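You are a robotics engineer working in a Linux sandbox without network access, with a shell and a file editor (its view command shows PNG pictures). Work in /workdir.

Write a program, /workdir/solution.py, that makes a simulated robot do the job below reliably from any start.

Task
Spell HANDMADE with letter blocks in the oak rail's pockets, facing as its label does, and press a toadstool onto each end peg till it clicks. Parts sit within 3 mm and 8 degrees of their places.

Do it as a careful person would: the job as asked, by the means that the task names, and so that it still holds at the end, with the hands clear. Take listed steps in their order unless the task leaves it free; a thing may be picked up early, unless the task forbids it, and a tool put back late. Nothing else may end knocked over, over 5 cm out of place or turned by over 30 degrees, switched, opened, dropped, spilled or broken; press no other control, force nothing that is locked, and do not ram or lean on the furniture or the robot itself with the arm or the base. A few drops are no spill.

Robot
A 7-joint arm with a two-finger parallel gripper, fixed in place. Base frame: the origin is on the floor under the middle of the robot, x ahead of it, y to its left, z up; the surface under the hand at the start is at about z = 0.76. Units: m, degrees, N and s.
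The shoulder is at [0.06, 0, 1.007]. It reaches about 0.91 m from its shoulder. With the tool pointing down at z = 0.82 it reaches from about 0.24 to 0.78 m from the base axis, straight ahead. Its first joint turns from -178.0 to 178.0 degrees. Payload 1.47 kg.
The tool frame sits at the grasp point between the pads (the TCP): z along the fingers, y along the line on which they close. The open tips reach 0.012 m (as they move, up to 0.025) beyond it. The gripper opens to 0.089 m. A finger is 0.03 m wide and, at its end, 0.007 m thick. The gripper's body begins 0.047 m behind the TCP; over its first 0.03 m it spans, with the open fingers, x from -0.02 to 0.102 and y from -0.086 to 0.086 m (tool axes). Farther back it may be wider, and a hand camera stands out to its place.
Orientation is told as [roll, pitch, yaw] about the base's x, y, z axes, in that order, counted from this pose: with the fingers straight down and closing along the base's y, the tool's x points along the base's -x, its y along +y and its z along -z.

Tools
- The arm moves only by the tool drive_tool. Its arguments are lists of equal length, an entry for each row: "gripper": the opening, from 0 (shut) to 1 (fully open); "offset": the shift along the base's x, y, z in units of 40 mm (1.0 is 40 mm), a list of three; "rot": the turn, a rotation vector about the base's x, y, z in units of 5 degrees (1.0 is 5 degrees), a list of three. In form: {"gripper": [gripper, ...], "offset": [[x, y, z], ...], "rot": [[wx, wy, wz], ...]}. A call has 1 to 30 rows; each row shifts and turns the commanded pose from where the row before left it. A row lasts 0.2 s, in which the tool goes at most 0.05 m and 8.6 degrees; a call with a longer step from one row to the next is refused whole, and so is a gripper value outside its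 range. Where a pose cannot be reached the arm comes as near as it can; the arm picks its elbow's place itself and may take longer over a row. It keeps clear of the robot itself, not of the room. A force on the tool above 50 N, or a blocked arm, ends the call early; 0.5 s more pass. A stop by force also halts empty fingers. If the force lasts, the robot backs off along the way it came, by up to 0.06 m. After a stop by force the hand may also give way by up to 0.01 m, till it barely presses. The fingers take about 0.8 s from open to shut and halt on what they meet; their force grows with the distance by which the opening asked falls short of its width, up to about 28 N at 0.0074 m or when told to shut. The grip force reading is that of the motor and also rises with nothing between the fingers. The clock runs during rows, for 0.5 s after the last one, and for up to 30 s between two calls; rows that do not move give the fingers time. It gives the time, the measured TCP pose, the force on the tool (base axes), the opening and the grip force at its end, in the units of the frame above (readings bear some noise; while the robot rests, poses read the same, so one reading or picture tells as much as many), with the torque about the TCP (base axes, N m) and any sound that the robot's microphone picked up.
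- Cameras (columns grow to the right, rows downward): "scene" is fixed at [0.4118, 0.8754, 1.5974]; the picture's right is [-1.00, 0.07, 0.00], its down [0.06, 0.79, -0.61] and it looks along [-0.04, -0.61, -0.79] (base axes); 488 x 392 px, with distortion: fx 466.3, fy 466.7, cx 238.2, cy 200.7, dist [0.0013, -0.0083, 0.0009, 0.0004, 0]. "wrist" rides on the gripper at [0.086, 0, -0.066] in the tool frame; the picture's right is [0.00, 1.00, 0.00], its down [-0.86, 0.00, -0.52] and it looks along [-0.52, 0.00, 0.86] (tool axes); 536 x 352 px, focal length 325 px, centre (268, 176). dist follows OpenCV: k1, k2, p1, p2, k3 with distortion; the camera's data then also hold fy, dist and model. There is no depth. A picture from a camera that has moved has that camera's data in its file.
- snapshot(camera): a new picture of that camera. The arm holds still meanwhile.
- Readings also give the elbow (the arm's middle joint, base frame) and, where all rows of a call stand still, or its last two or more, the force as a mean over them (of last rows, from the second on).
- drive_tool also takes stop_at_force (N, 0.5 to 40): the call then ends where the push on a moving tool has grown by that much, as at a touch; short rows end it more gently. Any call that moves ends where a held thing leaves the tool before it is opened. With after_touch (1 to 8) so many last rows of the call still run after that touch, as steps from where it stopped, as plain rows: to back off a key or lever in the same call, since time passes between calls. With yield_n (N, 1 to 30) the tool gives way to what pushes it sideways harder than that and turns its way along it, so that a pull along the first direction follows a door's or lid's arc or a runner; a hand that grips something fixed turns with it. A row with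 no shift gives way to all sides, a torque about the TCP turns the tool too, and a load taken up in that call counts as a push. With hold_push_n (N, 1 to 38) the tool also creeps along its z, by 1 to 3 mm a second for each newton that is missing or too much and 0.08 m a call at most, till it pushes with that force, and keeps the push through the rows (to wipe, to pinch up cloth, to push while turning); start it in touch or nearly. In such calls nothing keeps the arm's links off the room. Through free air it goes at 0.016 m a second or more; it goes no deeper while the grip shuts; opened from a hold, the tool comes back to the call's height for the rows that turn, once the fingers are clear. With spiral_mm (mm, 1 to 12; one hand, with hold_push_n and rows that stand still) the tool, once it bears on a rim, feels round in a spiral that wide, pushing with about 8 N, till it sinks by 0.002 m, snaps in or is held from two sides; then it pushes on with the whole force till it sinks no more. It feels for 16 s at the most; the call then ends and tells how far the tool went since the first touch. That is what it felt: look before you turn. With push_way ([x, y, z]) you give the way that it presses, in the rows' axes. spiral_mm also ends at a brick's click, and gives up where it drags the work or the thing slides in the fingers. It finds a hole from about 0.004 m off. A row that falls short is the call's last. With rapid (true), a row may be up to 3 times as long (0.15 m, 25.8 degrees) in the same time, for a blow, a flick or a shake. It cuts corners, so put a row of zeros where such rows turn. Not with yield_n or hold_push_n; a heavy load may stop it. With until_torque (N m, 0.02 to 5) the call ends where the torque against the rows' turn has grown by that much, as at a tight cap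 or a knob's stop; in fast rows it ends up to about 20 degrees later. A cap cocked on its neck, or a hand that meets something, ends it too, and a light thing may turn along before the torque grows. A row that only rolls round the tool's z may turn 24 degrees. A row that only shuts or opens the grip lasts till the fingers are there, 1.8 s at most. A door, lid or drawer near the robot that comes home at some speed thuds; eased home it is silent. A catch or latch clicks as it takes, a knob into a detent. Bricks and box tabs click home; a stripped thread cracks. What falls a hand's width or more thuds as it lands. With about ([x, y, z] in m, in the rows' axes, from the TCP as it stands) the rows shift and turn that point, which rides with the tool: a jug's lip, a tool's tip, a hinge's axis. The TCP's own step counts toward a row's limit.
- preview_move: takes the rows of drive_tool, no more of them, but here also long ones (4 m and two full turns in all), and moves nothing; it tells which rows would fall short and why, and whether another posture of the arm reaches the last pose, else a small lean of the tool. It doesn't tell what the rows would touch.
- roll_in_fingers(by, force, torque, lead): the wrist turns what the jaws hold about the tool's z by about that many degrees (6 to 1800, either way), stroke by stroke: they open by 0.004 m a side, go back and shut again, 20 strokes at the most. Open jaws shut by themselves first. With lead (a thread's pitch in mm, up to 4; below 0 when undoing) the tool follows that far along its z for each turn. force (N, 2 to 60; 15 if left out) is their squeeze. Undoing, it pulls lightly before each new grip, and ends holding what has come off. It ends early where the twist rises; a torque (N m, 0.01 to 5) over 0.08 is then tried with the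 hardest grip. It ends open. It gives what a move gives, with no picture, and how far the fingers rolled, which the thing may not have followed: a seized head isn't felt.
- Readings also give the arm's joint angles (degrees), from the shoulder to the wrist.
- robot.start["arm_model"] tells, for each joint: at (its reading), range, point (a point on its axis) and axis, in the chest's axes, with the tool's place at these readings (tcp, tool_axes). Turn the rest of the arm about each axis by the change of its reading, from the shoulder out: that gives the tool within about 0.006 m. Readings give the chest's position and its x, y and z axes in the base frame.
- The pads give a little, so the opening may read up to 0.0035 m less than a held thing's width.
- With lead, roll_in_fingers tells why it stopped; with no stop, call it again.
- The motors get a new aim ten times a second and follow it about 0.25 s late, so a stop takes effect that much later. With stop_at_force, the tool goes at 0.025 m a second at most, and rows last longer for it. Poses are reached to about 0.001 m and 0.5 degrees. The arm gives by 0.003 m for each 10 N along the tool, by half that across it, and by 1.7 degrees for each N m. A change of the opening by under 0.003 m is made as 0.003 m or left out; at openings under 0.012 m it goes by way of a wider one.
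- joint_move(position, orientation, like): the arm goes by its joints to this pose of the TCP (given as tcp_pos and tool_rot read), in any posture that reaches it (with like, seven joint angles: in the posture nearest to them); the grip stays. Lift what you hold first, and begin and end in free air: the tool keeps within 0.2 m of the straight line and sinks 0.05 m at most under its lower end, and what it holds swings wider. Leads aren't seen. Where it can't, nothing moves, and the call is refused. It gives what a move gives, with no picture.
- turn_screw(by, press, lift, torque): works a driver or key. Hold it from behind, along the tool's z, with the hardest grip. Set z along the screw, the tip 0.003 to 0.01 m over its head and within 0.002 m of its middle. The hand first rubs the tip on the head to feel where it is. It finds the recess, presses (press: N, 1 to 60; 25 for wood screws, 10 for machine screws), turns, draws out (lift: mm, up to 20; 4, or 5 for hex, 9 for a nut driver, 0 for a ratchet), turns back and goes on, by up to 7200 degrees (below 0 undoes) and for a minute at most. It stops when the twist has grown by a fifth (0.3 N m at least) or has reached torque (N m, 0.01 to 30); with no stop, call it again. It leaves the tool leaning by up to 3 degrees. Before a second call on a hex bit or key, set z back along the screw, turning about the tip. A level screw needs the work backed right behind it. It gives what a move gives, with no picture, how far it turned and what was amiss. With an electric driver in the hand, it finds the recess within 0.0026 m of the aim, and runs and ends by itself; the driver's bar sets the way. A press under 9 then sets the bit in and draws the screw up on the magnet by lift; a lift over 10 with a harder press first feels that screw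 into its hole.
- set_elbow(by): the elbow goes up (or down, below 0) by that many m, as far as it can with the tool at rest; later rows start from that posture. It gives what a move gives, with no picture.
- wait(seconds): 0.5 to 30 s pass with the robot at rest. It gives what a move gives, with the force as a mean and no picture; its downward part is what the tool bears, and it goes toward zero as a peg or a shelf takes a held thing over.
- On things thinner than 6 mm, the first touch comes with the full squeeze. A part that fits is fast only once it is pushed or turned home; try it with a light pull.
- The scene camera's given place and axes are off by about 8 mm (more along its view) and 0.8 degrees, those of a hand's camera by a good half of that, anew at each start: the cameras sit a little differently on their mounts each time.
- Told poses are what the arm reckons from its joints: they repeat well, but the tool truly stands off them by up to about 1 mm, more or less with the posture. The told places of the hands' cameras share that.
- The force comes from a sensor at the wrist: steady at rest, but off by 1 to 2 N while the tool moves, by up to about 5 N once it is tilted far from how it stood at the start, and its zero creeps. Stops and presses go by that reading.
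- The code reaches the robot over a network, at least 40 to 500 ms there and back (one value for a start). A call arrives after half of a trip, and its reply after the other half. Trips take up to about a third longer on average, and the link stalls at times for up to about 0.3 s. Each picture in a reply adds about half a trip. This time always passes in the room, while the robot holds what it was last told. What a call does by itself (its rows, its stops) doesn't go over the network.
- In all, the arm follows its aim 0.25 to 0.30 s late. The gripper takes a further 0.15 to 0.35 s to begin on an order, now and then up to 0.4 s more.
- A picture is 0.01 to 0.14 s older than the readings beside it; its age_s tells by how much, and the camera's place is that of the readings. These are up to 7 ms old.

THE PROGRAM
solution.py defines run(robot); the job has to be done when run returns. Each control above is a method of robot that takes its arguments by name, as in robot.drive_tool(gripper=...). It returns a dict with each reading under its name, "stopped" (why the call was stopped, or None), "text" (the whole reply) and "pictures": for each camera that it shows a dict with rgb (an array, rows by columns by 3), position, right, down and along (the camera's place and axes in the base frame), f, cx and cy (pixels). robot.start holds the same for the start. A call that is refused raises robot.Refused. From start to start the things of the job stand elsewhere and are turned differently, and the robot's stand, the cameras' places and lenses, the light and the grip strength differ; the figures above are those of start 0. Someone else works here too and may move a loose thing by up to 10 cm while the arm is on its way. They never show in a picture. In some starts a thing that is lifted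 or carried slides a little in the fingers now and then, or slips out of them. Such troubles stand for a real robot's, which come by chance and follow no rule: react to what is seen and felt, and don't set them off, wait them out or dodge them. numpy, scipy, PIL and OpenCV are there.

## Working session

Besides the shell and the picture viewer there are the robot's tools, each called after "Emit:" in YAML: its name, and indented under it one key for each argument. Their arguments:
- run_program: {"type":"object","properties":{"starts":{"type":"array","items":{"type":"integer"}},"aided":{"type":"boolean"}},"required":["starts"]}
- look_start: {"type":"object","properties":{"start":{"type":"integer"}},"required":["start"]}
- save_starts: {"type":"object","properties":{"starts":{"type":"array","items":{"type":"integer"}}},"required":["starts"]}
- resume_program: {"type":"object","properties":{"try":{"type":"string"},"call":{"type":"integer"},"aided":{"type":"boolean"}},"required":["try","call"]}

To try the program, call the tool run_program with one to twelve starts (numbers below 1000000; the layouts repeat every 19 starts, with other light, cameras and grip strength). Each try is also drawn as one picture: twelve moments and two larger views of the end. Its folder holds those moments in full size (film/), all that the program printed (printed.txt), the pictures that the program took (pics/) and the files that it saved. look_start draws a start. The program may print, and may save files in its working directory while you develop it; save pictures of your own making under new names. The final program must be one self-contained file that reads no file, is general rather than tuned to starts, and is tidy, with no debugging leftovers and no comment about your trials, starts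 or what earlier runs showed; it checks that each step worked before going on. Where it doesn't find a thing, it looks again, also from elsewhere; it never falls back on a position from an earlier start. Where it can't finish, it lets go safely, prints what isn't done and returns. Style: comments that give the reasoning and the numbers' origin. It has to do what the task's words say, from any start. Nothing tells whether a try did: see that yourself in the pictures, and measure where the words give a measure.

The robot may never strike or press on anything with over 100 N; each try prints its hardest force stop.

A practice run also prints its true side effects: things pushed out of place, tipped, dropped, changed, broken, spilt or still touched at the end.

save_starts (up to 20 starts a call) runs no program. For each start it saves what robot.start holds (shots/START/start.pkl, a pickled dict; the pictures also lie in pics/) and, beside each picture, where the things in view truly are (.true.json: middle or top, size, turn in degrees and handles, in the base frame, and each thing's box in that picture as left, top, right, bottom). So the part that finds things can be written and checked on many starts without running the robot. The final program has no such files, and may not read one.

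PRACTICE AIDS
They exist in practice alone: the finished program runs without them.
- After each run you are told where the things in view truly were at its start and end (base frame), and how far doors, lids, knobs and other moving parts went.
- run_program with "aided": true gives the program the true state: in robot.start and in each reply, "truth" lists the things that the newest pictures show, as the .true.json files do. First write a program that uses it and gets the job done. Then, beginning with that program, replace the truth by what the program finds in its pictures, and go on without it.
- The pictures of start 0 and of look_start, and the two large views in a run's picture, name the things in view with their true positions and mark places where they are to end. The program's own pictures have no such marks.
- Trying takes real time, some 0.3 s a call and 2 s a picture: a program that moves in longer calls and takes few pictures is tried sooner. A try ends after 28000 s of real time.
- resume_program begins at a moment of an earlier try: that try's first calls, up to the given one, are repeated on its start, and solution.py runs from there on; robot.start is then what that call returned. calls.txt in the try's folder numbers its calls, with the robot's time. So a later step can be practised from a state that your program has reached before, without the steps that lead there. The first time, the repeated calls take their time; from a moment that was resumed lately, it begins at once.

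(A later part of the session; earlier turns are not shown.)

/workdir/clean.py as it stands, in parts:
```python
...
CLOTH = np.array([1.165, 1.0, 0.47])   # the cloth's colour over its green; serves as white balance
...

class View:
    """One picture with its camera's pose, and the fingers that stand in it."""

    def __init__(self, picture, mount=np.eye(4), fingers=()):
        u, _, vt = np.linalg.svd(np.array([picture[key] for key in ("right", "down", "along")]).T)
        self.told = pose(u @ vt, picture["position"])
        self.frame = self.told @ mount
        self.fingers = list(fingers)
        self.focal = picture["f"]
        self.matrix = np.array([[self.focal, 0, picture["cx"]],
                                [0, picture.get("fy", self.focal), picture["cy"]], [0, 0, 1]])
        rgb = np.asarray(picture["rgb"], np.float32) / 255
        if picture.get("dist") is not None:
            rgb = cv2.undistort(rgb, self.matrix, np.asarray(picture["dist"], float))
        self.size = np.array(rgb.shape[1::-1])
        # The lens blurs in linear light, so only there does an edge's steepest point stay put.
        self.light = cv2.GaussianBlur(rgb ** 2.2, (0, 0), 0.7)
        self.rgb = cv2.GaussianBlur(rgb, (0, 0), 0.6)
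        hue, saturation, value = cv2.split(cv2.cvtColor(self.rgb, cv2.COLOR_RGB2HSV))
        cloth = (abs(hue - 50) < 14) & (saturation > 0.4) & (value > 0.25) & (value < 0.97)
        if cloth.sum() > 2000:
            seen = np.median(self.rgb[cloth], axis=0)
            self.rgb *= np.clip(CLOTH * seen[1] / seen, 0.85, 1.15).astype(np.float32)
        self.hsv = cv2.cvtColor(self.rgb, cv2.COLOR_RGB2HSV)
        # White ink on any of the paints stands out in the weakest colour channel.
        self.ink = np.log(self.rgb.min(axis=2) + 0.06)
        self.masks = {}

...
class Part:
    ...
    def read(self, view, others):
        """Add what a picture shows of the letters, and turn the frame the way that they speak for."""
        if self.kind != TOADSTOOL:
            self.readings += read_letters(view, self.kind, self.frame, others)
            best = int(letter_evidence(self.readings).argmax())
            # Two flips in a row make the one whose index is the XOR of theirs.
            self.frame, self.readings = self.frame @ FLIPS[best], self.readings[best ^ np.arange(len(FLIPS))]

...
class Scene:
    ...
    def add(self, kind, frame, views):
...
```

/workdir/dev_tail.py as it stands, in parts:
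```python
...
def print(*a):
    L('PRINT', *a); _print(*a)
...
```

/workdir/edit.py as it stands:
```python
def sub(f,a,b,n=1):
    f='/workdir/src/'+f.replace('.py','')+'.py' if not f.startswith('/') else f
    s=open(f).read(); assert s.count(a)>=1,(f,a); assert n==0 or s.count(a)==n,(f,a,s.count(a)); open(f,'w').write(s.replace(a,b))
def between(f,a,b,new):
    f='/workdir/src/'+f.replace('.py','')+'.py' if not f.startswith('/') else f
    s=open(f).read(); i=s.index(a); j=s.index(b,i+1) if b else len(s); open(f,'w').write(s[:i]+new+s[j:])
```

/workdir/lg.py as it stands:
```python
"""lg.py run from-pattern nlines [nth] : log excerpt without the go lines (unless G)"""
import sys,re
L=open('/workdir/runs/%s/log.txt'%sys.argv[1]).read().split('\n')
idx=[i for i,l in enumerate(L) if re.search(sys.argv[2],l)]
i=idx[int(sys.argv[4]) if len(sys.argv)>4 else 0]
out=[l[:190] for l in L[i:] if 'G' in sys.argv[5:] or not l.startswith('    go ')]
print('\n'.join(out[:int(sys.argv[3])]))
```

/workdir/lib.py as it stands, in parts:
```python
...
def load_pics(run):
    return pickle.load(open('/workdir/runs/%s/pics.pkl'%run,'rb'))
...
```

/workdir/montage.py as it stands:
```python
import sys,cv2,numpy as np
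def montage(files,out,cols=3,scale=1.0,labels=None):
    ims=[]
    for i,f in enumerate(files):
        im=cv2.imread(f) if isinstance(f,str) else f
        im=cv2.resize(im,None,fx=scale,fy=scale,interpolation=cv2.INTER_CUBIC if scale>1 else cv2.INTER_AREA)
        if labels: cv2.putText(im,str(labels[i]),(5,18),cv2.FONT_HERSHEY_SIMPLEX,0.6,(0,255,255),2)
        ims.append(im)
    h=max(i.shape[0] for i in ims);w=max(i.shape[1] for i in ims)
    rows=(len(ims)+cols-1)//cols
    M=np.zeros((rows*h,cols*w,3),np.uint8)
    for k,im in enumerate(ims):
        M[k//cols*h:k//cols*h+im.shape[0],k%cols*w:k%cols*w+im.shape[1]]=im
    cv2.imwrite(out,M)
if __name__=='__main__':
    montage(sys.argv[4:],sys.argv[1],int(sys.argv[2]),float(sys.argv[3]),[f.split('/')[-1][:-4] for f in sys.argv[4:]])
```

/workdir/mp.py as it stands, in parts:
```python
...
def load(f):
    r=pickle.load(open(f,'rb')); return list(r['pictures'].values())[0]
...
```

View /workdir/v/a.png

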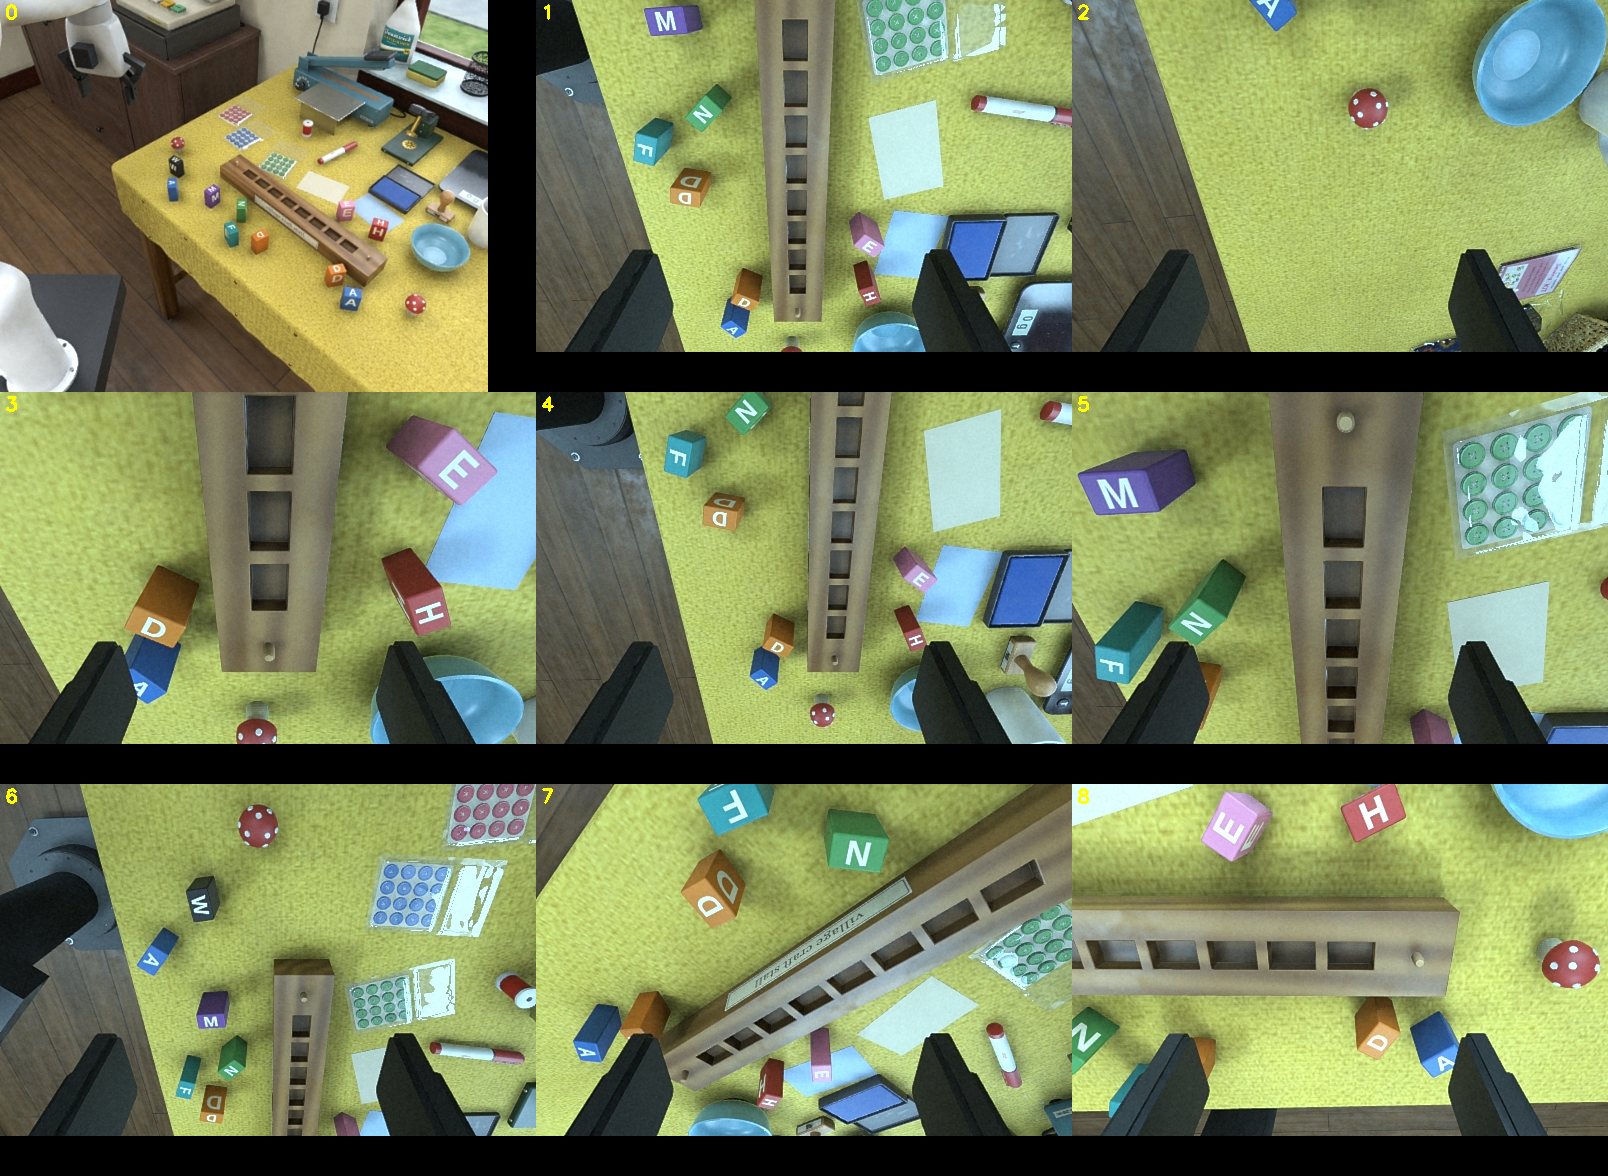

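```bash
cd /workdir; cat > t37.py <<'EOF'
"""cloth colour and the parts' hue after white balance, for all recorded runs and shots"""
from lib import *
import os
def stats(rgb):
    rgb=cv2.GaussianBlur(np.asarray(rgb,np.float32)/255,(0,0),0.6)
    h,s,v=cv2.split(cv2.cvtColor(rgb,cv2.COLOR_RGB2HSV))
    m=(abs(h-55)<25)&(s>0.35)&(v>0.25)&(v<0.97)
    seen=np.median(rgb[m],axis=0); return seen/seen[1],seen[1],np.median(h[m]),np.median(s[m]),m.mean(),((abs(h-50)<14)&m).mean(),(v>0.97).mean()
done=set()
for r in sorted(os.listdir('runs')):
    st=int(r.split('start')[-1].split('_')[0]) if 'start' in r else None
    if st in done or not os.path.exists('runs/%s/pics.pkl'%r): continue
    try: P=load_pics(r); P[6]['camera']
    except Exception: continue
    done.add(st)
    S=[stats(cv2.imdecode(p['pic']['rgb'],1)) for p in P[2:12:3]]
    print(r,*[np.round(np.mean([s[k] for s in S],axis=0),2) for k in range(7)],'gain',CLOTH/np.mean([s[0] for s in S],axis=0))
EOF
python3 t37.py
```

```text
008_start1 [1.15 1.   0.48] 0.62 46.42 0.59 0.6 0.57 0.02 gain [1.01 1.   0.98]
009_start0 [1.23 1.   0.44] 0.66 43.01 0.64 0.45 0.42 0.15 gain [0.95 1.   1.06]
010_start15 [1.13 1.   0.49] 0.6 48.33 0.57 0.61 0.55 0.0 gain [1.03 1.   0.96]
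010_start3 [1.22 1.   0.49] 0.65 45.07 0.62 0.52 0.42 0.17 gain [0.96 1.   0.95]
010_start5 [1.18 1.   0.48] 0.63 44.58 0.59 0.57 0.56 0.01 gain [0.99 1.   0.97]
011_start21 [1.18 1.   0.5 ] 0.71 46.26 0.58 0.38 0.32 0.29 gain [0.99 1.   0.93]
011_start23 [1.09 1.   0.53] 0.73 50.78 0.52 0.64 0.55 0.02 gain [1.07 1.   0.88]
011_start25 [1.18 1.   0.44] 0.63 45.32 0.63 0.67 0.64 0.0 gain [0.99 1.   1.08]
011_start26 [1.22 1.   0.42] 0.59 45.06 0.66 0.72 0.53 0.06 gain [0.96 1.   1.12]
011_start28 [1.21 1.   0.44] 0.54 43.55 0.64 0.56 0.55 0.0 gain [0.96 1.   1.07]
011_start29 [1.19 1.   0.46] 0.53 44.39 0.61 0.56 0.55 0.0 gain [0.98 1.   1.02]
011_start30 [1.15 1.   0.47] 0.59 46.99 0.6 0.62 0.54 0.0 gain [1.01 1.   0.99]
011_start31 [1.19 1.   0.46] 0.58 44.76 0.61 0.57 0.55 0.0 gain [0.98 1.   1.02]
011_start33 [1.2  1.   0.47] 0.65 43.71 0.61 0.58 0.57 0.0 gain [0.97 1.   0.99]
011_start35 [1.16 1.   0.46] 0.58 46.35 0.61 0.61 0.56 0.0 gain [1.01 1.   1.02]
011_start36 [1.16 1.   0.48] 0.55 45.73 0.59 0.55 0.54 0.0 gain [1.   1.   0.98]
011_start37 [1.17 1.   0.46] 0.68 45.91 0.61 0.59 0.55 0.0 gain [1.   1.   1.02]
014_start19 [1.23 1.   0.45] 0.62 42.28 0.64 0.55 0.54 0.01 gain [0.95 1.   1.04]
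014_start20 [1.16 1.   0.47] 0.61 46.01 0.6 0.59 0.57 0.02 gain [1. 1. 1.]
014_start24 [1.17 1.   0.47] 0.63 45.58 0.6 0.58 0.56 0.0 gain [1. 1. 1.]
014_start38 [1.12 1.   0.51] 0.63 48.85 0.55 0.63 0.55 0.0 gain [1.04 1.   0.93]
014_start44 [1.18 1.   0.47] 0.61 44.98 0.6 0.58 0.56 0.0 gain [0.99 1.   1.  ]
014_start56 [1.22 1.   0.45] 0.63 42.39 0.63 0.56 0.55 0.0 gain [0.95 1.   1.04]
014_start63 [1.03 1.   0.52] 0.58 57.12 0.49 0.6 0.56 0.0 gain [1.13 1.   0.9 ]
014_start75 [1.23 1.   0.45] 0.63 42.49 0.64 0.51 0.49 0.06 gain [0.95 1.   1.05]
014_start82 [1.14 1.   0.49] 0.67 47.22 0.58 0.58 0.53 0.04 gain [1.02 1.   0.95]
014_start94 [1.12 1.   0.51] 0.67 49.14 0.56 0.67 0.55 0.01 gain [1.04 1.   0.92]
015_start10 [1.16 1.   0.48] 0.61 46.78 0.59 0.62 0.55 0.01 gain [1.01 1.   0.98]
015_start12 [1.18 1.   0.47] 0.71 44.54 0.6 0.37 0.35 0.24 gain [0.98 1.   0.99]
015_start13 [1.18 1.   0.44] 0.62 45.23 0.63 0.62 0.55 0.02 gain [0.98 1.   1.07]
015_start2 [1.14 1.   0.48] 0.61 47.39 0.58 0.61 0.56 0.01 gain [1.02 1.   0.97]
015_start4 [1.24 1.   0.42] 0.58 41.99 0.66 0.57 0.55 0.01 gain [0.94 1.   1.11]
015_start8 [1.22 1.   0.45] 0.63 42.88 0.63 0.57 0.56 0.04 gain [0.96 1.   1.05]
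018_start11 [1.15 1.   0.52] 0.67 47.87 0.56 0.41 0.35 0.23 gain [1.01 1.   0.9 ]
018_start7 [1.16 1.   0.47] 0.62 46.21 0.59 0.58 0.55 0.01 gain [1.01 1.   1.  ]
018_start9 [1.11 1.   0.51] 0.59 49.82 0.55 0.66 0.56 0.01 gain [1.05 1.   0.92]
020_start114 [0.91 1.   0.54] 0.72 72.51 0.45 0.53 0.01 0.02 gain [1.29 1.   0.86]
020_start115 [1.13 1.   0.49] 0.62 47.9 0.57 0.63 0.59 0.0 gain [1.03 1.   0.97]
020_start116 [1.19 1.   0.45] 0.66 44.75 0.63 0.58 0.53 0.06 gain [0.98 1.   1.04]
020_start117 [1.2  1.   0.45] 0.59 44.14 0.63 0.57 0.56 0.0 gain [0.97 1.   1.04]
020_start118 [1.19 1.   0.47] 0.64 44.73 0.61 0.48 0.46 0.11 gain [0.98 1.   1.01]
020_start119 [1.19 1.   0.47] 0.68 45.33 0.62 0.55 0.48 0.11 gain [0.98 1.   1.  ]
020_start120 [1.15 1.   0.54] 0.68 46.85 0.55 0.41 0.36 0.26 gain [1.01 1.   0.88]
020_start121 [1.14 1.   0.5 ] 0.67 48.3 0.57 0.56 0.44 0.14 gain [1.03 1.   0.94]
020_start122 [1.17 1.   0.48] 0.63 46.91 0.59 0.6 0.54 0.04 gain [1.   1.   0.98]
020_start123 [1.17 1.   0.47] 0.63 45.8 0.6 0.56 0.52 0.03 gain [1.   1.   0.99]
020_start124 [1.21 1.   0.45] 0.6 43.55 0.63 0.56 0.54 0.01 gain [0.97 1.   1.05]
020_start125 [1.14 1.   0.51] 0.66 48.48 0.56 0.59 0.49 0.08 gain [1.02 1.   0.92]
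```

Emit:
save_starts:
  starts: [200,201,202,203,204,205,206,207,208,209,210,211,212,213,214,215,216,217,218,219]

```text
shots/200: start.pkl, pics/000_scene.true.json, pics/000_wrist.true.json
shots/201: start.pkl, pics/000_scene.true.json, pics/000_wrist.true.json
shots/202: start.pkl, pics/000_scene.true.json, pics/000_wrist.true.json
shots/203: start.pkl, pics/000_scene.true.json, pics/000_wrist.true.json
shots/204: start.pkl, pics/000_scene.true.json, pics/000_wrist.true.json
shots/205: start.pkl, pics/000_scene.true.json, pics/000_wrist.true.json
shots/206: start.pkl, pics/000_scene.true.json, pics/000_wrist.true.json
shots/207: start.pkl, pics/000_scene.true.json, pics/000_wrist.true.json
shots/208: start.pkl, pics/000_scene.true.json, pics/000_wrist.true.json
shots/209: start.pkl, pics/000_scene.true.json, pics/000_wrist.true.json
shots/210: start.pkl, pics/000_scene.true.json, pics/000_wrist.true.json
shots/211: start.pkl, pics/000_scene.true.json, pics/000_wrist.true.json
shots/212: start.pkl, pics/000_scene.true.json, pics/000_wrist.true.json
shots/213: start.pkl, pics/000_scene.true.json, pics/000_wrist.true.json
shots/214: start.pkl, pics/000_scene.true.json, pics/000_wrist.true.json
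shots/215: start.pkl, pics/000_scene.true.json, pics/000_wrist.true.json
shots/216: start.pkl, pics/000_scene.true.json, pics/000_wrist.true.json
shots/217: start.pkl, pics/000_scene.true.json, pics/000_wrist.true.json
shots/218: start.pkl, pics/000_scene.true.json, pics/000_wrist.true.json
shots/219: start.pkl, pics/000_scene.true.json, pics/000_wrist.true.json
```

Emit:
save_starts:
  starts: [220,221,222,223,224,225,226,227,228,229,230,231,232,233,234,235,236,237,238,239]

```text
shots/220: start.pkl, pics/000_scene.true.json, pics/000_wrist.true.json
shots/221: start.pkl, pics/000_scene.true.json, pics/000_wrist.true.json
shots/222: start.pkl, pics/000_scene.true.json, pics/000_wrist.true.json
shots/223: start.pkl, pics/000_scene.true.json, pics/000_wrist.true.json
shots/224: start.pkl, pics/000_scene.true.json, pics/000_wrist.true.json
shots/225: start.pkl, pics/000_scene.true.json, pics/000_wrist.true.json
shots/226: start.pkl, pics/000_scene.true.json, pics/000_wrist.true.json
shots/227: start.pkl, pics/000_scene.true.json, pics/000_wrist.true.json
shots/228: start.pkl, pics/000_scene.true.json, pics/000_wrist.true.json
shots/229: start.pkl, pics/000_scene.true.json, pics/000_wrist.true.json
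shots/230: start.pkl, pics/000_scene.true.json, pics/000_wrist.true.json
shots/231: start.pkl, pics/000_scene.true.json, pics/000_wrist.true.json
shots/232: start.pkl, pics/000_scene.true.json, pics/000_wrist.true.json
shots/233: start.pkl, pics/000_scene.true.json, pics/000_wrist.true.json
shots/234: start.pkl, pics/000_scene.true.json, pics/000_wrist.true.json
shots/235: start.pkl, pics/000_scene.true.json, pics/000_wrist.true.json
shots/236: start.pkl, pics/000_scene.true.json, pics/000_wrist.true.json
shots/237: start.pkl, pics/000_scene.true.json, pics/000_wrist.true.json
shots/238: start.pkl, pics/000_scene.true.json, pics/000_wrist.true.json
shots/239: start.pkl, pics/000_scene.true.json, pics/000_wrist.true.json
```

Emit:
save_starts:
  starts: [240,241,242,243,244,245,246,247,248,249,250,251,252,253,254,255,256,257,258,259]

```text
shots/240: start.pkl, pics/000_scene.true.json, pics/000_wrist.true.json
shots/241: start.pkl, pics/000_scene.true.json, pics/000_wrist.true.json
shots/242: start.pkl, pics/000_scene.true.json, pics/000_wrist.true.json
shots/243: start.pkl, pics/000_scene.true.json, pics/000_wrist.true.json
shots/244: start.pkl, pics/000_scene.true.json, pics/000_wrist.true.json
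shots/245: start.pkl, pics/000_scene.true.json, pics/000_wrist.true.json
shots/246: start.pkl, pics/000_scene.true.json, pics/000_wrist.true.json
shots/247: start.pkl, pics/000_scene.true.json, pics/000_wrist.true.json
shots/248: start.pkl, pics/000_scene.true.json, pics/000_wrist.true.json
shots/249: start.pkl, pics/000_scene.true.json, pics/000_wrist.true.json
shots/250: start.pkl, pics/000_scene.true.json, pics/000_wrist.true.json
shots/251: start.pkl, pics/000_scene.true.json, pics/000_wrist.true.json
shots/252: start.pkl, pics/000_scene.true.json, pics/000_wrist.true.json
shots/253: start.pkl, pics/000_scene.true.json, pics/000_wrist.true.json
shots/254: start.pkl, pics/000_scene.true.json, pics/000_wrist.true.json
shots/255: start.pkl, pics/000_scene.true.json, pics/000_wrist.true.json
shots/256: start.pkl, pics/000_scene.true.json, pics/000_wrist.true.json
shots/257: start.pkl, pics/000_scene.true.json, pics/000_wrist.true.json
shots/258: start.pkl, pics/000_scene.true.json, pics/000_wrist.true.json
shots/259: start.pkl, pics/000_scene.true.json, pics/000_wrist.true.json
```

Emit:
save_starts:
  starts: [260,261,262,263,264,265,266,267,268,269,270,271,272,273,274,275,276,277,278,279]

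```text
shots/260: start.pkl, pics/000_scene.true.json, pics/000_wrist.true.json
shots/261: start.pkl, pics/000_scene.true.json, pics/000_wrist.true.json
shots/262: start.pkl, pics/000_scene.true.json, pics/000_wrist.true.json
shots/263: start.pkl, pics/000_scene.true.json, pics/000_wrist.true.json
shots/264: start.pkl, pics/000_scene.true.json, pics/000_wrist.true.json
shots/265: start.pkl, pics/000_scene.true.json, pics/000_wrist.true.json
shots/266: start.pkl, pics/000_scene.true.json, pics/000_wrist.true.json
shots/267: start.pkl, pics/000_scene.true.json, pics/000_wrist.true.json
shots/268: start.pkl, pics/000_scene.true.json, pics/000_wrist.true.json
shots/269: start.pkl, pics/000_scene.true.json, pics/000_wrist.true.json
shots/270: start.pkl, pics/000_scene.true.json, pics/000_wrist.true.json
shots/271: start.pkl, pics/000_scene.true.json, pics/000_wrist.true.json
shots/272: start.pkl, pics/000_scene.true.json, pics/000_wrist.true.json
shots/273: start.pkl, pics/000_scene.true.json, pics/000_wrist.true.json
shots/274: start.pkl, pics/000_scene.true.json, pics/000_wrist.true.json
shots/275: start.pkl, pics/000_scene.true.json, pics/000_wrist.true.json
shots/276: start.pkl, pics/000_scene.true.json, pics/000_wrist.true.json
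shots/277: start.pkl, pics/000_scene.true.json, pics/000_wrist.true.json
shots/278: start.pkl, pics/000_scene.true.json, pics/000_wrist.true.json
shots/279: start.pkl, pics/000_scene.true.json, pics/000_wrist.true.json
```

Emit:
save_starts:
  starts: [280,281,282,283,284,285,286,287,288,289,290,291,292,293,294,295,296,297,298,299]

```text
shots/280: start.pkl, pics/000_scene.true.json, pics/000_wrist.true.json
shots/281: start.pkl, pics/000_scene.true.json, pics/000_wrist.true.json
shots/282: start.pkl, pics/000_scene.true.json, pics/000_wrist.true.json
shots/283: start.pkl, pics/000_scene.true.json, pics/000_wrist.true.json
shots/284: start.pkl, pics/000_scene.true.json, pics/000_wrist.true.json
shots/285: start.pkl, pics/000_scene.true.json, pics/000_wrist.true.json
shots/286: start.pkl, pics/000_scene.true.json, pics/000_wrist.true.json
shots/287: start.pkl, pics/000_scene.true.json, pics/000_wrist.true.json
shots/288: start.pkl, pics/000_scene.true.json, pics/000_wrist.true.json
shots/289: start.pkl, pics/000_scene.true.json, pics/000_wrist.true.json
shots/290: start.pkl, pics/000_scene.true.json, pics/000_wrist.true.json
shots/291: start.pkl, pics/000_scene.true.json, pics/000_wrist.true.json
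shots/292: start.pkl, pics/000_scene.true.json, pics/000_wrist.true.json
shots/293: start.pkl, pics/000_scene.true.json, pics/000_wrist.true.json
shots/294: start.pkl, pics/000_scene.true.json, pics/000_wrist.true.json
shots/295: start.pkl, pics/000_scene.true.json, pics/000_wrist.true.json
shots/296: start.pkl, pics/000_scene.true.json, pics/000_wrist.true.json
shots/297: start.pkl, pics/000_scene.true.json, pics/000_wrist.true.json
shots/298: start.pkl, pics/000_scene.true.json, pics/000_wrist.true.json
shots/299: start.pkl, pics/000_scene.true.json, pics/000_wrist.true.json
```

Emit:
save_starts:
  starts: [300,301,302,303,304,305,306,307,308,309,310,311,312,313,314,315,316,317,318,319]

```text
shots/300: start.pkl, pics/000_scene.true.json, pics/000_wrist.true.json
shots/301: start.pkl, pics/000_scene.true.json, pics/000_wrist.true.json
shots/302: start.pkl, pics/000_scene.true.json, pics/000_wrist.true.json
shots/303: start.pkl, pics/000_scene.true.json, pics/000_wrist.true.json
shots/304: start.pkl, pics/000_scene.true.json, pics/000_wrist.true.json
shots/305: start.pkl, pics/000_scene.true.json, pics/000_wrist.true.json
shots/306: start.pkl, pics/000_scene.true.json, pics/000_wrist.true.json
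shots/307: start.pkl, pics/000_scene.true.json, pics/000_wrist.true.json
shots/308: start.pkl, pics/000_scene.true.json, pics/000_wrist.true.json
shots/309: start.pkl, pics/000_scene.true.json, pics/000_wrist.true.json
shots/310: start.pkl, pics/000_scene.true.json, pics/000_wrist.true.json
shots/311: start.pkl, pics/000_scene.true.json, pics/000_wrist.true.json
shots/312: start.pkl, pics/000_scene.true.json, pics/000_wrist.true.json
shots/313: start.pkl, pics/000_scene.true.json, pics/000_wrist.true.json
shots/314: start.pkl, pics/000_scene.true.json, pics/000_wrist.true.json
shots/315: start.pkl, pics/000_scene.true.json, pics/000_wrist.true.json
shots/316: start.pkl, pics/000_scene.true.json, pics/000_wrist.true.json
shots/317: start.pkl, pics/000_scene.true.json, pics/000_wrist.true.json
shots/318: start.pkl, pics/000_scene.true.json, pics/000_wrist.true.json
shots/319: start.pkl, pics/000_scene.true.json, pics/000_wrist.true.json
```

Emit:
save_starts:
  starts: [320,321,322,323,324,325,326,327,328,329,330,331,332,333,334,335,336,337,338,339]

```text
shots/320: start.pkl, pics/000_scene.true.json, pics/000_wrist.true.json
shots/321: start.pkl, pics/000_scene.true.json, pics/000_wrist.true.json
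shots/322: start.pkl, pics/000_scene.true.json, pics/000_wrist.true.json
shots/323: start.pkl, pics/000_scene.true.json, pics/000_wrist.true.json
shots/324: start.pkl, pics/000_scene.true.json, pics/000_wrist.true.json
shots/325: start.pkl, pics/000_scene.true.json, pics/000_wrist.true.json
shots/326: start.pkl, pics/000_scene.true.json, pics/000_wrist.true.json
shots/327: start.pkl, pics/000_scene.true.json, pics/000_wrist.true.json
shots/328: start.pkl, pics/000_scene.true.json, pics/000_wrist.true.json
shots/329: start.pkl, pics/000_scene.true.json, pics/000_wrist.true.json
shots/330: start.pkl, pics/000_scene.true.json, pics/000_wrist.true.json
shots/331: start.pkl, pics/000_scene.true.json, pics/000_wrist.true.json
shots/332: start.pkl, pics/000_scene.true.json, pics/000_wrist.true.json
shots/333: start.pkl, pics/000_scene.true.json, pics/000_wrist.true.json
shots/334: start.pkl, pics/000_scene.true.json, pics/000_wrist.true.json
shots/335: start.pkl, pics/000_scene.true.json, pics/000_wrist.true.json
shots/336: start.pkl, pics/000_scene.true.json, pics/000_wrist.true.json
shots/337: start.pkl, pics/000_scene.true.json, pics/000_wrist.true.json
shots/338: start.pkl, pics/000_scene.true.json, pics/000_wrist.true.json
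shots/339: start.pkl, pics/000_scene.true.json, pics/000_wrist.true.json
```

Emit:
save_starts:
  starts: [340,341,342,343,344,345,346,347,348,349,350,351,352,353,354,355,356,357,358,114]

```text
shots/340: start.pkl, pics/000_scene.true.json, pics/000_wrist.true.json
shots/341: start.pkl, pics/000_scene.true.json, pics/000_wrist.true.json
shots/342: start.pkl, pics/000_scene.true.json, pics/000_wrist.true.json
shots/343: start.pkl, pics/000_scene.true.json, pics/000_wrist.true.json
shots/344: start.pkl, pics/000_scene.true.json, pics/000_wrist.true.json
shots/345: start.pkl, pics/000_scene.true.json, pics/000_wrist.true.json
shots/346: start.pkl, pics/000_scene.true.json, pics/000_wrist.true.json
shots/347: start.pkl, pics/000_scene.true.json, pics/000_wrist.true.json
shots/348: start.pkl, pics/000_scene.true.json, pics/000_wrist.true.json
shots/349: start.pkl, pics/000_scene.true.json, pics/000_wrist.true.json
shots/350: start.pkl, pics/000_scene.true.json, pics/000_wrist.true.json
shots/351: start.pkl, pics/000_scene.true.json, pics/000_wrist.true.json
shots/352: start.pkl, pics/000_scene.true.json, pics/000_wrist.true.json
shots/353: start.pkl, pics/000_scene.true.json, pics/000_wrist.true.json
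shots/354: start.pkl, pics/000_scene.true.json, pics/000_wrist.true.json
shots/355: start.pkl, pics/000_scene.true.json, pics/000_wrist.true.json
shots/356: start.pkl, pics/000_scene.true.json, pics/000_wrist.true.json
shots/357: start.pkl, pics/000_scene.true.json, pics/000_wrist.true.json
shots/358: start.pkl, pics/000_scene.true.json, pics/000_wrist.true.json
shots/114: start.pkl, pics/000_scene.true.json, pics/000_wrist.true.json
```

```bash
cd /workdir; cat > t38.py <<'EOF'
"""cast, brightness, sharpness and grain of both cameras over the saved starts"""
from lib import *
import os
def stats(raw):
    rgb=cv2.GaussianBlur(np.asarray(raw,np.float32)/255,(0,0),0.6)
    h,s,v=cv2.split(cv2.cvtColor(rgb,cv2.COLOR_RGB2HSV))
    m=(h>35)&(h<110)&(s>0.3)&(v>0.25)
    seen=np.median(rgb[m],axis=0)
    g=np.asarray(raw,np.float32)[...,1]; hp=g-cv2.medianBlur(g,3); mm=cv2.erode(m.astype(np.uint8),np.ones((7,7)))>0
    return [seen[0]/seen[1],seen[2]/seen[1],seen[1],np.median(h[m]),m.mean(),(v[m]>0.97).mean(),hp[mm].std(),np.percentile(abs(cv2.Sobel(g,-1,1,0)),99.5)/8]
R={c:[] for c in ('wrist','scene')};N=sorted(map(int,os.listdir('shots')))
for n in N:
    S=pickle.load(open('shots/%d/start.pkl'%n,'rb'))
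    for c in R: R[c].append(stats(S['pictures'][c]['rgb']))
names='R/G B/G G hue area clipped grain sharp'.split(); N=np.array(N)
for c in R:
    A=np.array(R[c]); print(c,len(A))
    for k,nm in enumerate(names):
        o=np.argsort(A[:,k]); print('  ',nm,np.percentile(A[:,k],[0,2,10,50,90,98,100]),'low',N[o[:6]],'high',N[o[::-1][:6]])
pickle.dump((N,R),open('/tmp/t38.pkl','wb'))
EOF
python3 t38.py
```

```text
wrist 191
   R/G [0.91 1.06 1.1  1.15 1.2  1.23 1.26] low [114 250  63 331 319 234] high [243   4  19 349  75  56]
   B/G [0.41 0.43 0.44 0.47 0.5  0.51 0.53] low [216   4 233 207 242 243] high [114  63 331 250 244 271]
   G [0.5  0.55 0.58 0.67 0.79 0.88 0.95] low [274 285 342 325 307 210] high [331 339 286 305 306  12]
   hue [41.12 42.27 43.71 46.45 50.04 53.74 71.74] low [243 349   4 206  56  19] high [114 250  63 331 319 339]
   area [0.34 0.38 0.42 0.51 0.6  0.62 0.65] low [243 342  38 355 357 262] high [214 221 268 333 248 207]
   clipped [0.   0.   0.   0.   0.25 0.58 0.68] low [ 4 14 10  9 15 24] high [305 331 339 306 286  12]
   grain [1.59 1.76 2.12 3.85 6.41 8.12 9.14] low [269 342   2 266 344 347] high [216  82   7 286 300 260]
   sharp [23.   25.48 31.62 41.38 53.   58.47 63.88] low [357 342 215 348 269  25] high [ 11  56  75 286 295  10]
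scene 191
   R/G [1.04 1.09 1.11 1.15 1.19 1.22 1.29] low [256 350 356 114 310 251] high [325  25 272 339  20 239]
   B/G [0.42 0.44 0.46 0.48 0.5  0.51 0.53] low [ 25 269 325 321 301   6] high [332 234 256 290 271 270]
   G [0.46 0.51 0.57 0.64 0.73 0.81 0.95] low [ 25 316 269 312 287 294] high [256  18 354   0 304 240]
   hue [39.3  42.91 44.13 46.46 49.44 50.52 55.49] low [325  25 272 339  20 274] high [256 350 356 310 238 251]
   area [0.23 0.26 0.29 0.35 0.42 0.48 0.49] low [231  94 235 265 281  14] high [258 257 209 353 251 217]
   clipped [0.   0.   0.   0.   0.14 0.4  0.72] low [ 1  3  4 15 12 11] high [256  18 354 240 226 304]
   grain [2.49 2.63 2.95 4.04 5.77 6.62 7.05] low [269 276 313  20 285 210] high [280 330  14 318 320 350]
   sharp [28.75 33.52 38.38 45.94 55.25 64.32 74.38] low [269 220 315 298  25 247] high [280 331 330 271  16 252]
```

```bash
cd /workdir; cat > t39.py <<'EOF'
from lib import *
from montage import montage
ns=[114,250,331,305,339,306,357,342,274,216,286,243]
montage([np.asarray(pickle.load(open('shots/%d/start.pkl'%n,'rb'))['pictures']['wrist']['rgb'])[:,:,::-1].copy() for n in ns],'v/a.png',4,0.75,ns)
for run in ['020_start114','020_start120','014_start63','020_start119']:
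    P=load_pics(run); A=[]
    for p in P[1:70]:
        rgb=cv2.GaussianBlur(cv2.imdecode(p['pic']['rgb'],1).astype(np.float32)/255,(0,0),0.6)
        h,s,v=cv2.split(cv2.cvtColor(rgb,cv2.COLOR_RGB2HSV)); m=(h>(55 if '114' in run else 38))&(h<100)&(s>0.35)&(v>0.25)
        seen=np.median(rgb[m],axis=0); A.append([seen[0]/seen[1],seen[2]/seen[1],seen[1],m.mean(),(v[m]>.97).mean()])
    print(run);print(np.percentile(A,[0,10,50,90,100],axis=0).T)
EOF
python3 t39.py
```

```text
020_start114
[[0.9  0.9  0.91 0.91 0.91]
 [0.53 0.54 0.54 0.55 0.56]
 [0.6  0.64 0.7  0.77 0.82]
 [0.29 0.42 0.49 0.61 0.72]
 [0.   0.   0.   0.   0.03]]
020_start120
[[1.04 1.11 1.13 1.15 1.19]
 [0.47 0.49 0.51 0.53 0.54]
 [0.49 0.63 0.72 0.82 0.96]
 [0.32 0.43 0.51 0.68 0.86]
 [0.   0.   0.06 0.36 0.81]]
014_start63
[[1.02 1.02 1.02 1.03 1.04]
 [0.5  0.5  0.51 0.52 0.53]
 [0.48 0.54 0.61 0.68 0.72]
 [0.33 0.4  0.5  0.68 0.86]
 [0.   0.   0.   0.   0.  ]]
020_start119
[[1.15 1.16 1.17 1.19 1.2 ]
 [0.41 0.43 0.45 0.46 0.5 ]
 [0.58 0.63 0.7  0.78 0.85]
 [0.38 0.45 0.51 0.7  0.89]
 [0.   0.   0.01 0.25 0.6 ]]
```

View /workdir/v/a.png

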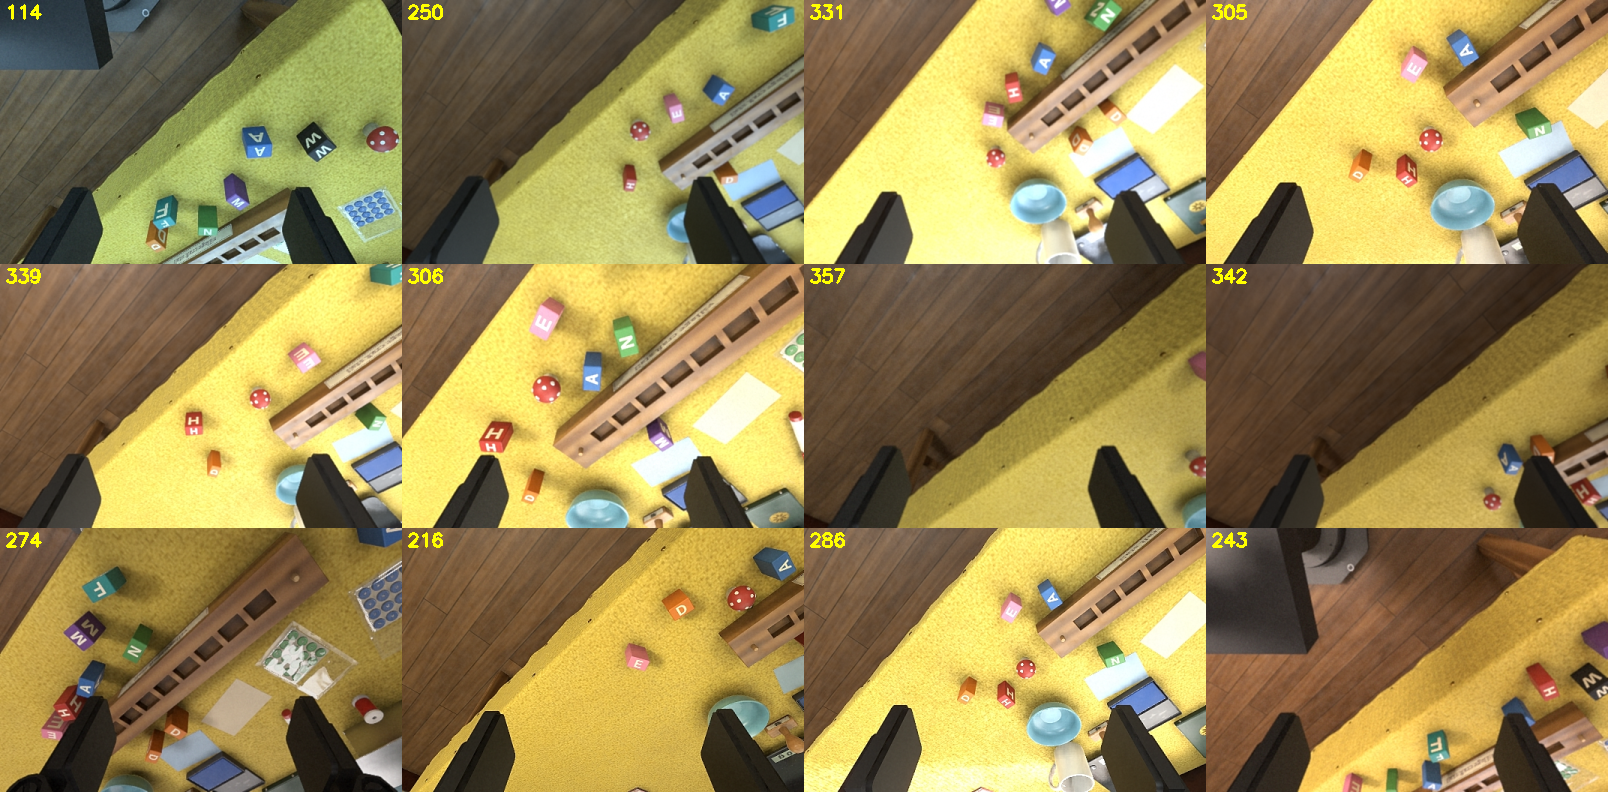

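```bash
cd /workdir; cat > t40.py <<'EOF'
from lib import *
import os
def old(rgb):
    hue, saturation, value = cv2.split(cv2.cvtColor(rgb, cv2.COLOR_RGB2HSV))
    cloth = (abs(hue - 50) < 14) & (saturation > 0.4) & (value > 0.25) & (value < 0.97)
    if cloth.sum() > 2000:
        seen = np.median(rgb[cloth], axis=0); return (CLOTH * seen[1] / seen)[[0,2]]
    return np.ones(2)
def new(rgb):
    px=rgb.reshape(-1,3); px=px[(px[:,1]>0.25)&(px.max(axis=1)<0.98)]
    gains=np.ones(3)
    for span in (0.3,0.12):
        r=px*gains/px[:,1:2]/CLOTH
        near=(abs(np.log(r[:,0]+1e-3))<span)&(abs(np.log(r[:,2]+1e-3))<0.1+span)
        if near.sum()>2000:
            seen=np.median(px[near],axis=0); gains=CLOTH*seen[1]/seen
    return gains[[0,2]]
done=set()
for r in sorted(os.listdir('runs'))[::-1]:
    st=int(r.split('start')[-1].split('_')[0]) if 'start' in r else None
    if st in done or not os.path.exists('runs/%s/pics.pkl'%r): continue
    try: P=load_pics(r); P[30]['camera']
    except Exception: continue
    done.add(st)
    I=[cv2.GaussianBlur(cv2.imdecode(p['pic']['rgb'],1).astype(np.float32)/255,(0,0),0.6) for p in P[1:70:2]]
    a=np.array([old(i) for i in I]);b=np.array([new(i) for i in I])
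    if abs(a-b).max()>0.025 or np.ptp(b,axis=0).max()>.17: print(r,'old',np.percentile(a,[0,50,100],axis=0).T.ravel(),'new',np.percentile(b,[0,50,100],axis=0).T.ravel())
print(len(done))
EOF
python3 t40.py; python3 lg.py 020_start122 "INSPECT" 16 0 G | cut -c1-260
```

```text
020_start123 old [0.99 1.   1.02 0.97 1.01 1.05] new [0.99 1.   1.02 0.96 1.02 1.05]
020_start122 old [0.98 1.01 1.02 0.98 1.02 1.08] new [0.93 1.01 1.02 0.83 1.03 1.08]
020_start121 old [1.03 1.04 1.05 0.98 0.99 1.04] new [0.96 1.04 1.05 0.81 0.99 1.04]
020_start119 old [0.97 0.99 1.01 0.95 1.06 1.11] new [0.97 0.99 1.01 0.94 1.06 1.13]
020_start117 old [0.96 0.97 0.98 1.   1.05 1.12] new [0.85 0.97 0.98 0.7  1.05 1.12]
020_start116 old [0.96 0.98 1.01 0.97 1.07 1.11] new [0.9  0.97 1.01 0.87 1.07 1.12]
020_start114 old [0.9  1.   1.1  0.79 1.   1.  ] new [1.28 1.29 1.3  0.84 0.87 0.88]
019_start3 old [0.97 0.99 1.02 1.03 1.08 1.13] new [0.87 0.99 1.02 0.73 1.08 1.14]
019_start13 old [0.97 0.99 1.   1.06 1.1  1.12] new [0.86 0.99 1.   0.74 1.1  1.12]
019_start11 old [1.02 1.04 1.04 0.95 0.96 0.99] new [0.99 1.04 1.04 0.89 0.96 0.99]
017_start8 old [0.94 0.96 0.97 0.94 1.05 1.1 ] new [0.82 0.96 0.97 0.68 1.05 1.1 ]
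017_start4 old [0.91 0.93 0.94 1.05 1.14 1.19] new [0.9  0.93 0.94 1.05 1.14 1.19]
017_start12 old [0.97 0.98 0.99 0.95 1.01 1.05] new [0.79 0.98 0.99 0.69 1.01 1.05]
017_start10 old [0.99 1.01 1.02 0.95 1.03 1.09] new [0.98 1.01 1.02 1.   1.04 1.09]
014_start94 old [1.03 1.04 1.07 0.93 0.99 1.03] new [1.03 1.04 1.07 0.93 0.99 1.03]
014_start19 old [0.94 0.95 0.95 1.01 1.06 1.1 ] new [0.92 0.94 0.95 0.91 1.06 1.1 ]
011_start35 old [0.98 1.   1.01 1.02 1.05 1.09] new [0.99 1.   1.01 1.   1.05 1.09]
011_start28 old [0.94 0.96 0.99 1.04 1.07 1.12] new [0.9  0.96 0.99 1.01 1.07 1.12]
011_start26 old [0.96 0.98 0.99 1.17 1.19 1.26] new [0.85 0.98 0.99 0.84 1.19 1.26]
009_start0 old [0.94 0.96 0.96 1.05 1.08 1.13] new [0.9  0.96 0.96 0.92 1.08 1.13]
48
 INSPECT
    go t=482.6 n=11  tcp [435.2 168.  945. ] F [0.0, -0.6, 0.3] w 0.0888 J [-12   7 136]  
  PIC 69 wrist
    railfit [ 1.  -0.5  0.6][0.  0.  0.2] share 0.82 n 101 cross 0.81 n 16 worth 151
    go t=490.9 n=30  tcp [342.4 275.3 944.8] F [0.0, -0.5, 0.4] w 0.0888 J [-32 -21 -54]  
    go t=494.5 n=13  tcp [296.1 306.9 944.7] F [0.0, -0.4, 0.4] w 0.0888 J [ -40  -35 -129]  
  PIC 70 wrist
    railfit [ 0.7 -0.7  1.2][0.  0.  0.1] share 0.85 n 108 cross 0.00 n 11 worth 162
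    go t=498.0 n=5  tcp [194.5 406.7 946.2] F [0.0, -0.4, 0.1] w 0.0888 J [ -36  -24 -133]  
  PIC 71 wrist
    railfit [ 0.9 -0.7  0.8][ 0.   0.  -0.1] share 0.93 n 92 cross 1.00 n 16 worth 178
FILL 8 toadstool cpu 36
 PICK toadstool [-362.9 -105.7  -16.2][-0.   0.  45.1] lean 0->0 w 0.038 0.054 tilt 0->0 goal [-203.     0.    23.5][  0.   0. -20.] 8 cpu 37
    go t=502.9 n=8  tcp [ 27.6 524.6 861.7] F [0.1, -0.6, -0.1] w 0.054 J [ -30   13 -106]  
  PIC 72 wrist
    railfit [0.  0.  0.3][0. 0. 0.] share 0.00 n 0 cross 0.00 n 0 worth 0
```

```bash
cd /workdir; python3 - <<'EOF'
s=open('t40.py').read()
i=s.index('def new'); j=s.index('done=set()')
s=s[:i]+'''def new(rgb):
    gains,value=np.ones(3,np.float32),rgb.max(axis=2)
    for greenest,brightest in ((110,1.1),(64,0.97)):
        hue,saturation,_=cv2.split(cv2.cvtColor(rgb*gains,cv2.COLOR_RGB2HSV))
        cloth=(hue>36)&(hue<greenest)&(saturation>0.35)&(value>0.25)&(value<brightest)
        if cloth.sum()>2000:
            seen=np.median(rgb[cloth],axis=0); gains=(CLOTH*seen[1]/seen).astype(np.float32)
    return gains[[0,2]]
'''+s[j:]
open('t40.py','w').write(s)
EOF
python3 t40.py; grep -n -B12 -A6 "no way there" runs/020_start122/log.txt | cut -c1-260
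```

```text
020_start120 old [0.98 1.02 1.06 0.89 0.94 1.  ] new [0.98 1.03 1.06 0.86 0.93 1.  ]
020_start114 old [0.9  1.   1.1  0.79 1.   1.  ] new [1.28 1.29 1.3  0.83 0.86 0.88]
017_start12 old [0.97 0.98 0.99 0.95 1.01 1.05] new [0.98 0.98 1.   0.94 1.01 1.05]
017_start10 old [0.99 1.01 1.02 0.95 1.03 1.09] new [0.99 1.01 1.02 0.93 1.03 1.09]
011_start23 old [1.06 1.07 1.08 0.9  0.93 0.95] new [1.06 1.07 1.08 0.88 0.92 0.95]
48
436- RELEASE
437-    go t=581.1 n=1  tcp [501.1 198.9 835.4] F [0.4, -0.6, -0.1] w 0.0497 J [-73  46  27]  
438-    go t=583.3 n=6  tcp [501.7 199.2 900.6] F [0.3, -0.4, -0.3] w 0.0497 J [-83  39  31]  
439-  PIC 81 wrist
440-    railfit [0.7 1.1 0.5][ 0.   0.  -0.2] share 0.89 n 85 cross 1.00 n 16 worth 112
441-   FIT release toadstool [202.9  -0.   23.5][-0.  -0.  79.9] moved [-0.1  0.1  0. ] share 0.86 n 84 
442- INSPECT
443-    go t=587.4 n=12  tcp [435.4 168.2 946. ] F [-0.1, 0.1, 0.2] w 0.0888 J [-116   60   98]  
444-  PIC 82 wrist
445-    railfit [-0.1 -0.7  0.5][0.  0.  0.2] share 0.79 n 84 cross 0.85 n 13 worth 199
446- STRAIGHTEN
447-    go t=590.2 n=2  tcp [436.1 167.6 970.1] F [0.2, -0.6, 0.1] w 0.0888 J [-118   57   99]  
448:PRINT sign: it found no way there; nothing moved
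449- PUT_BACK
450- PUT_BACK
451-    go t=592.0 n=2  tcp [436.1 167.6 970. ] F [-0.1, -0.4, 0.3] w 0.0888 J [-118   57   99]  
452-PRINT HANDMADE is spelt and both toadstools have clicked home.
453-END cpu 41
454-   part toadstool 9 [203.    0.   23.5][ 0.   0.  79.9] margin 0.00 d inf
```

```bash
cd /workdir; cat > e.py <<'EOF'
from edit import *
between('c_view','''        hue, saturation, value = cv2.split(cv2.cvtColor(self.rgb, cv2.COLOR_RGB2HSV))
        cloth = (abs''','''        self.hsv = ''','')
sub('c_view','''        self.rgb = cv2.GaussianBlur(rgb, (0, 0), 0.6)
''','''        self.rgb = balanced(cv2.GaussianBlur(rgb, (0, 0), 0.6))
''')
sub('c_view','''class View:
''','''def balanced(rgb):
    """The picture without its colour cast.

    A cast can turn the cloth from hue 46 to orange or to lime, so it is first sought widely.
    It is then measured again without the greens and without what is overexposed."""
    gains, value = np.ones(3, np.float32), rgb.max(axis=2)
    for greenest, brightest in ((110, np.inf), (64, 0.97)):
        hue, saturation, _ = cv2.split(cv2.cvtColor(rgb * gains, cv2.COLOR_RGB2HSV))
        cloth = (hue > 36) & (hue < greenest) & (saturation > 0.35) & (value > 0.25) & (value < brightest)
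        if cloth.sum() > 2000:
            seen = np.median(rgb[cloth], axis=0)
            gains = np.float32(CLOTH * seen[1] / seen)
    return rgb * gains


class View:
''')
EOF
python3 e.py; tail -8 runs/020_start122/calls.txt | cut -c1-200
cat > solution.py <<'EOF'
def run(robot):
    r=robot.start; print(r['tcp_pos'],r['tool_rot'],r['joint angles'],r['elbow'])
    for by in (0.1,0.3,0.3):
        r=robot.set_elbow(by=by); print(r['time'],r['tcp_pos'],r['tool_rot'],r['joint angles'],r['elbow'],r['text'][-200:].replace('\n',' | ') if by==0.1 else '')
    try:
        r=robot.joint_move(position=[0.445,0.171,1.08],orientation=[0,0,-156],like=[24,-11,0,110,0,81,0]); print(r['time'],r['tcp_pos'],r['tool_rot'],r['joint angles'],r['elbow'])
    except robot.Refused as e: print(e)
EOF
```

```text
256 579.6 s drive_tool
257 581.1 s drive_tool
258 583.3 s drive_tool
259 583.7 s snapshot
260 587.4 s drive_tool
261 587.9 s snapshot
262 590.2 s drive_tool
263 592.0 s drive_tool
```

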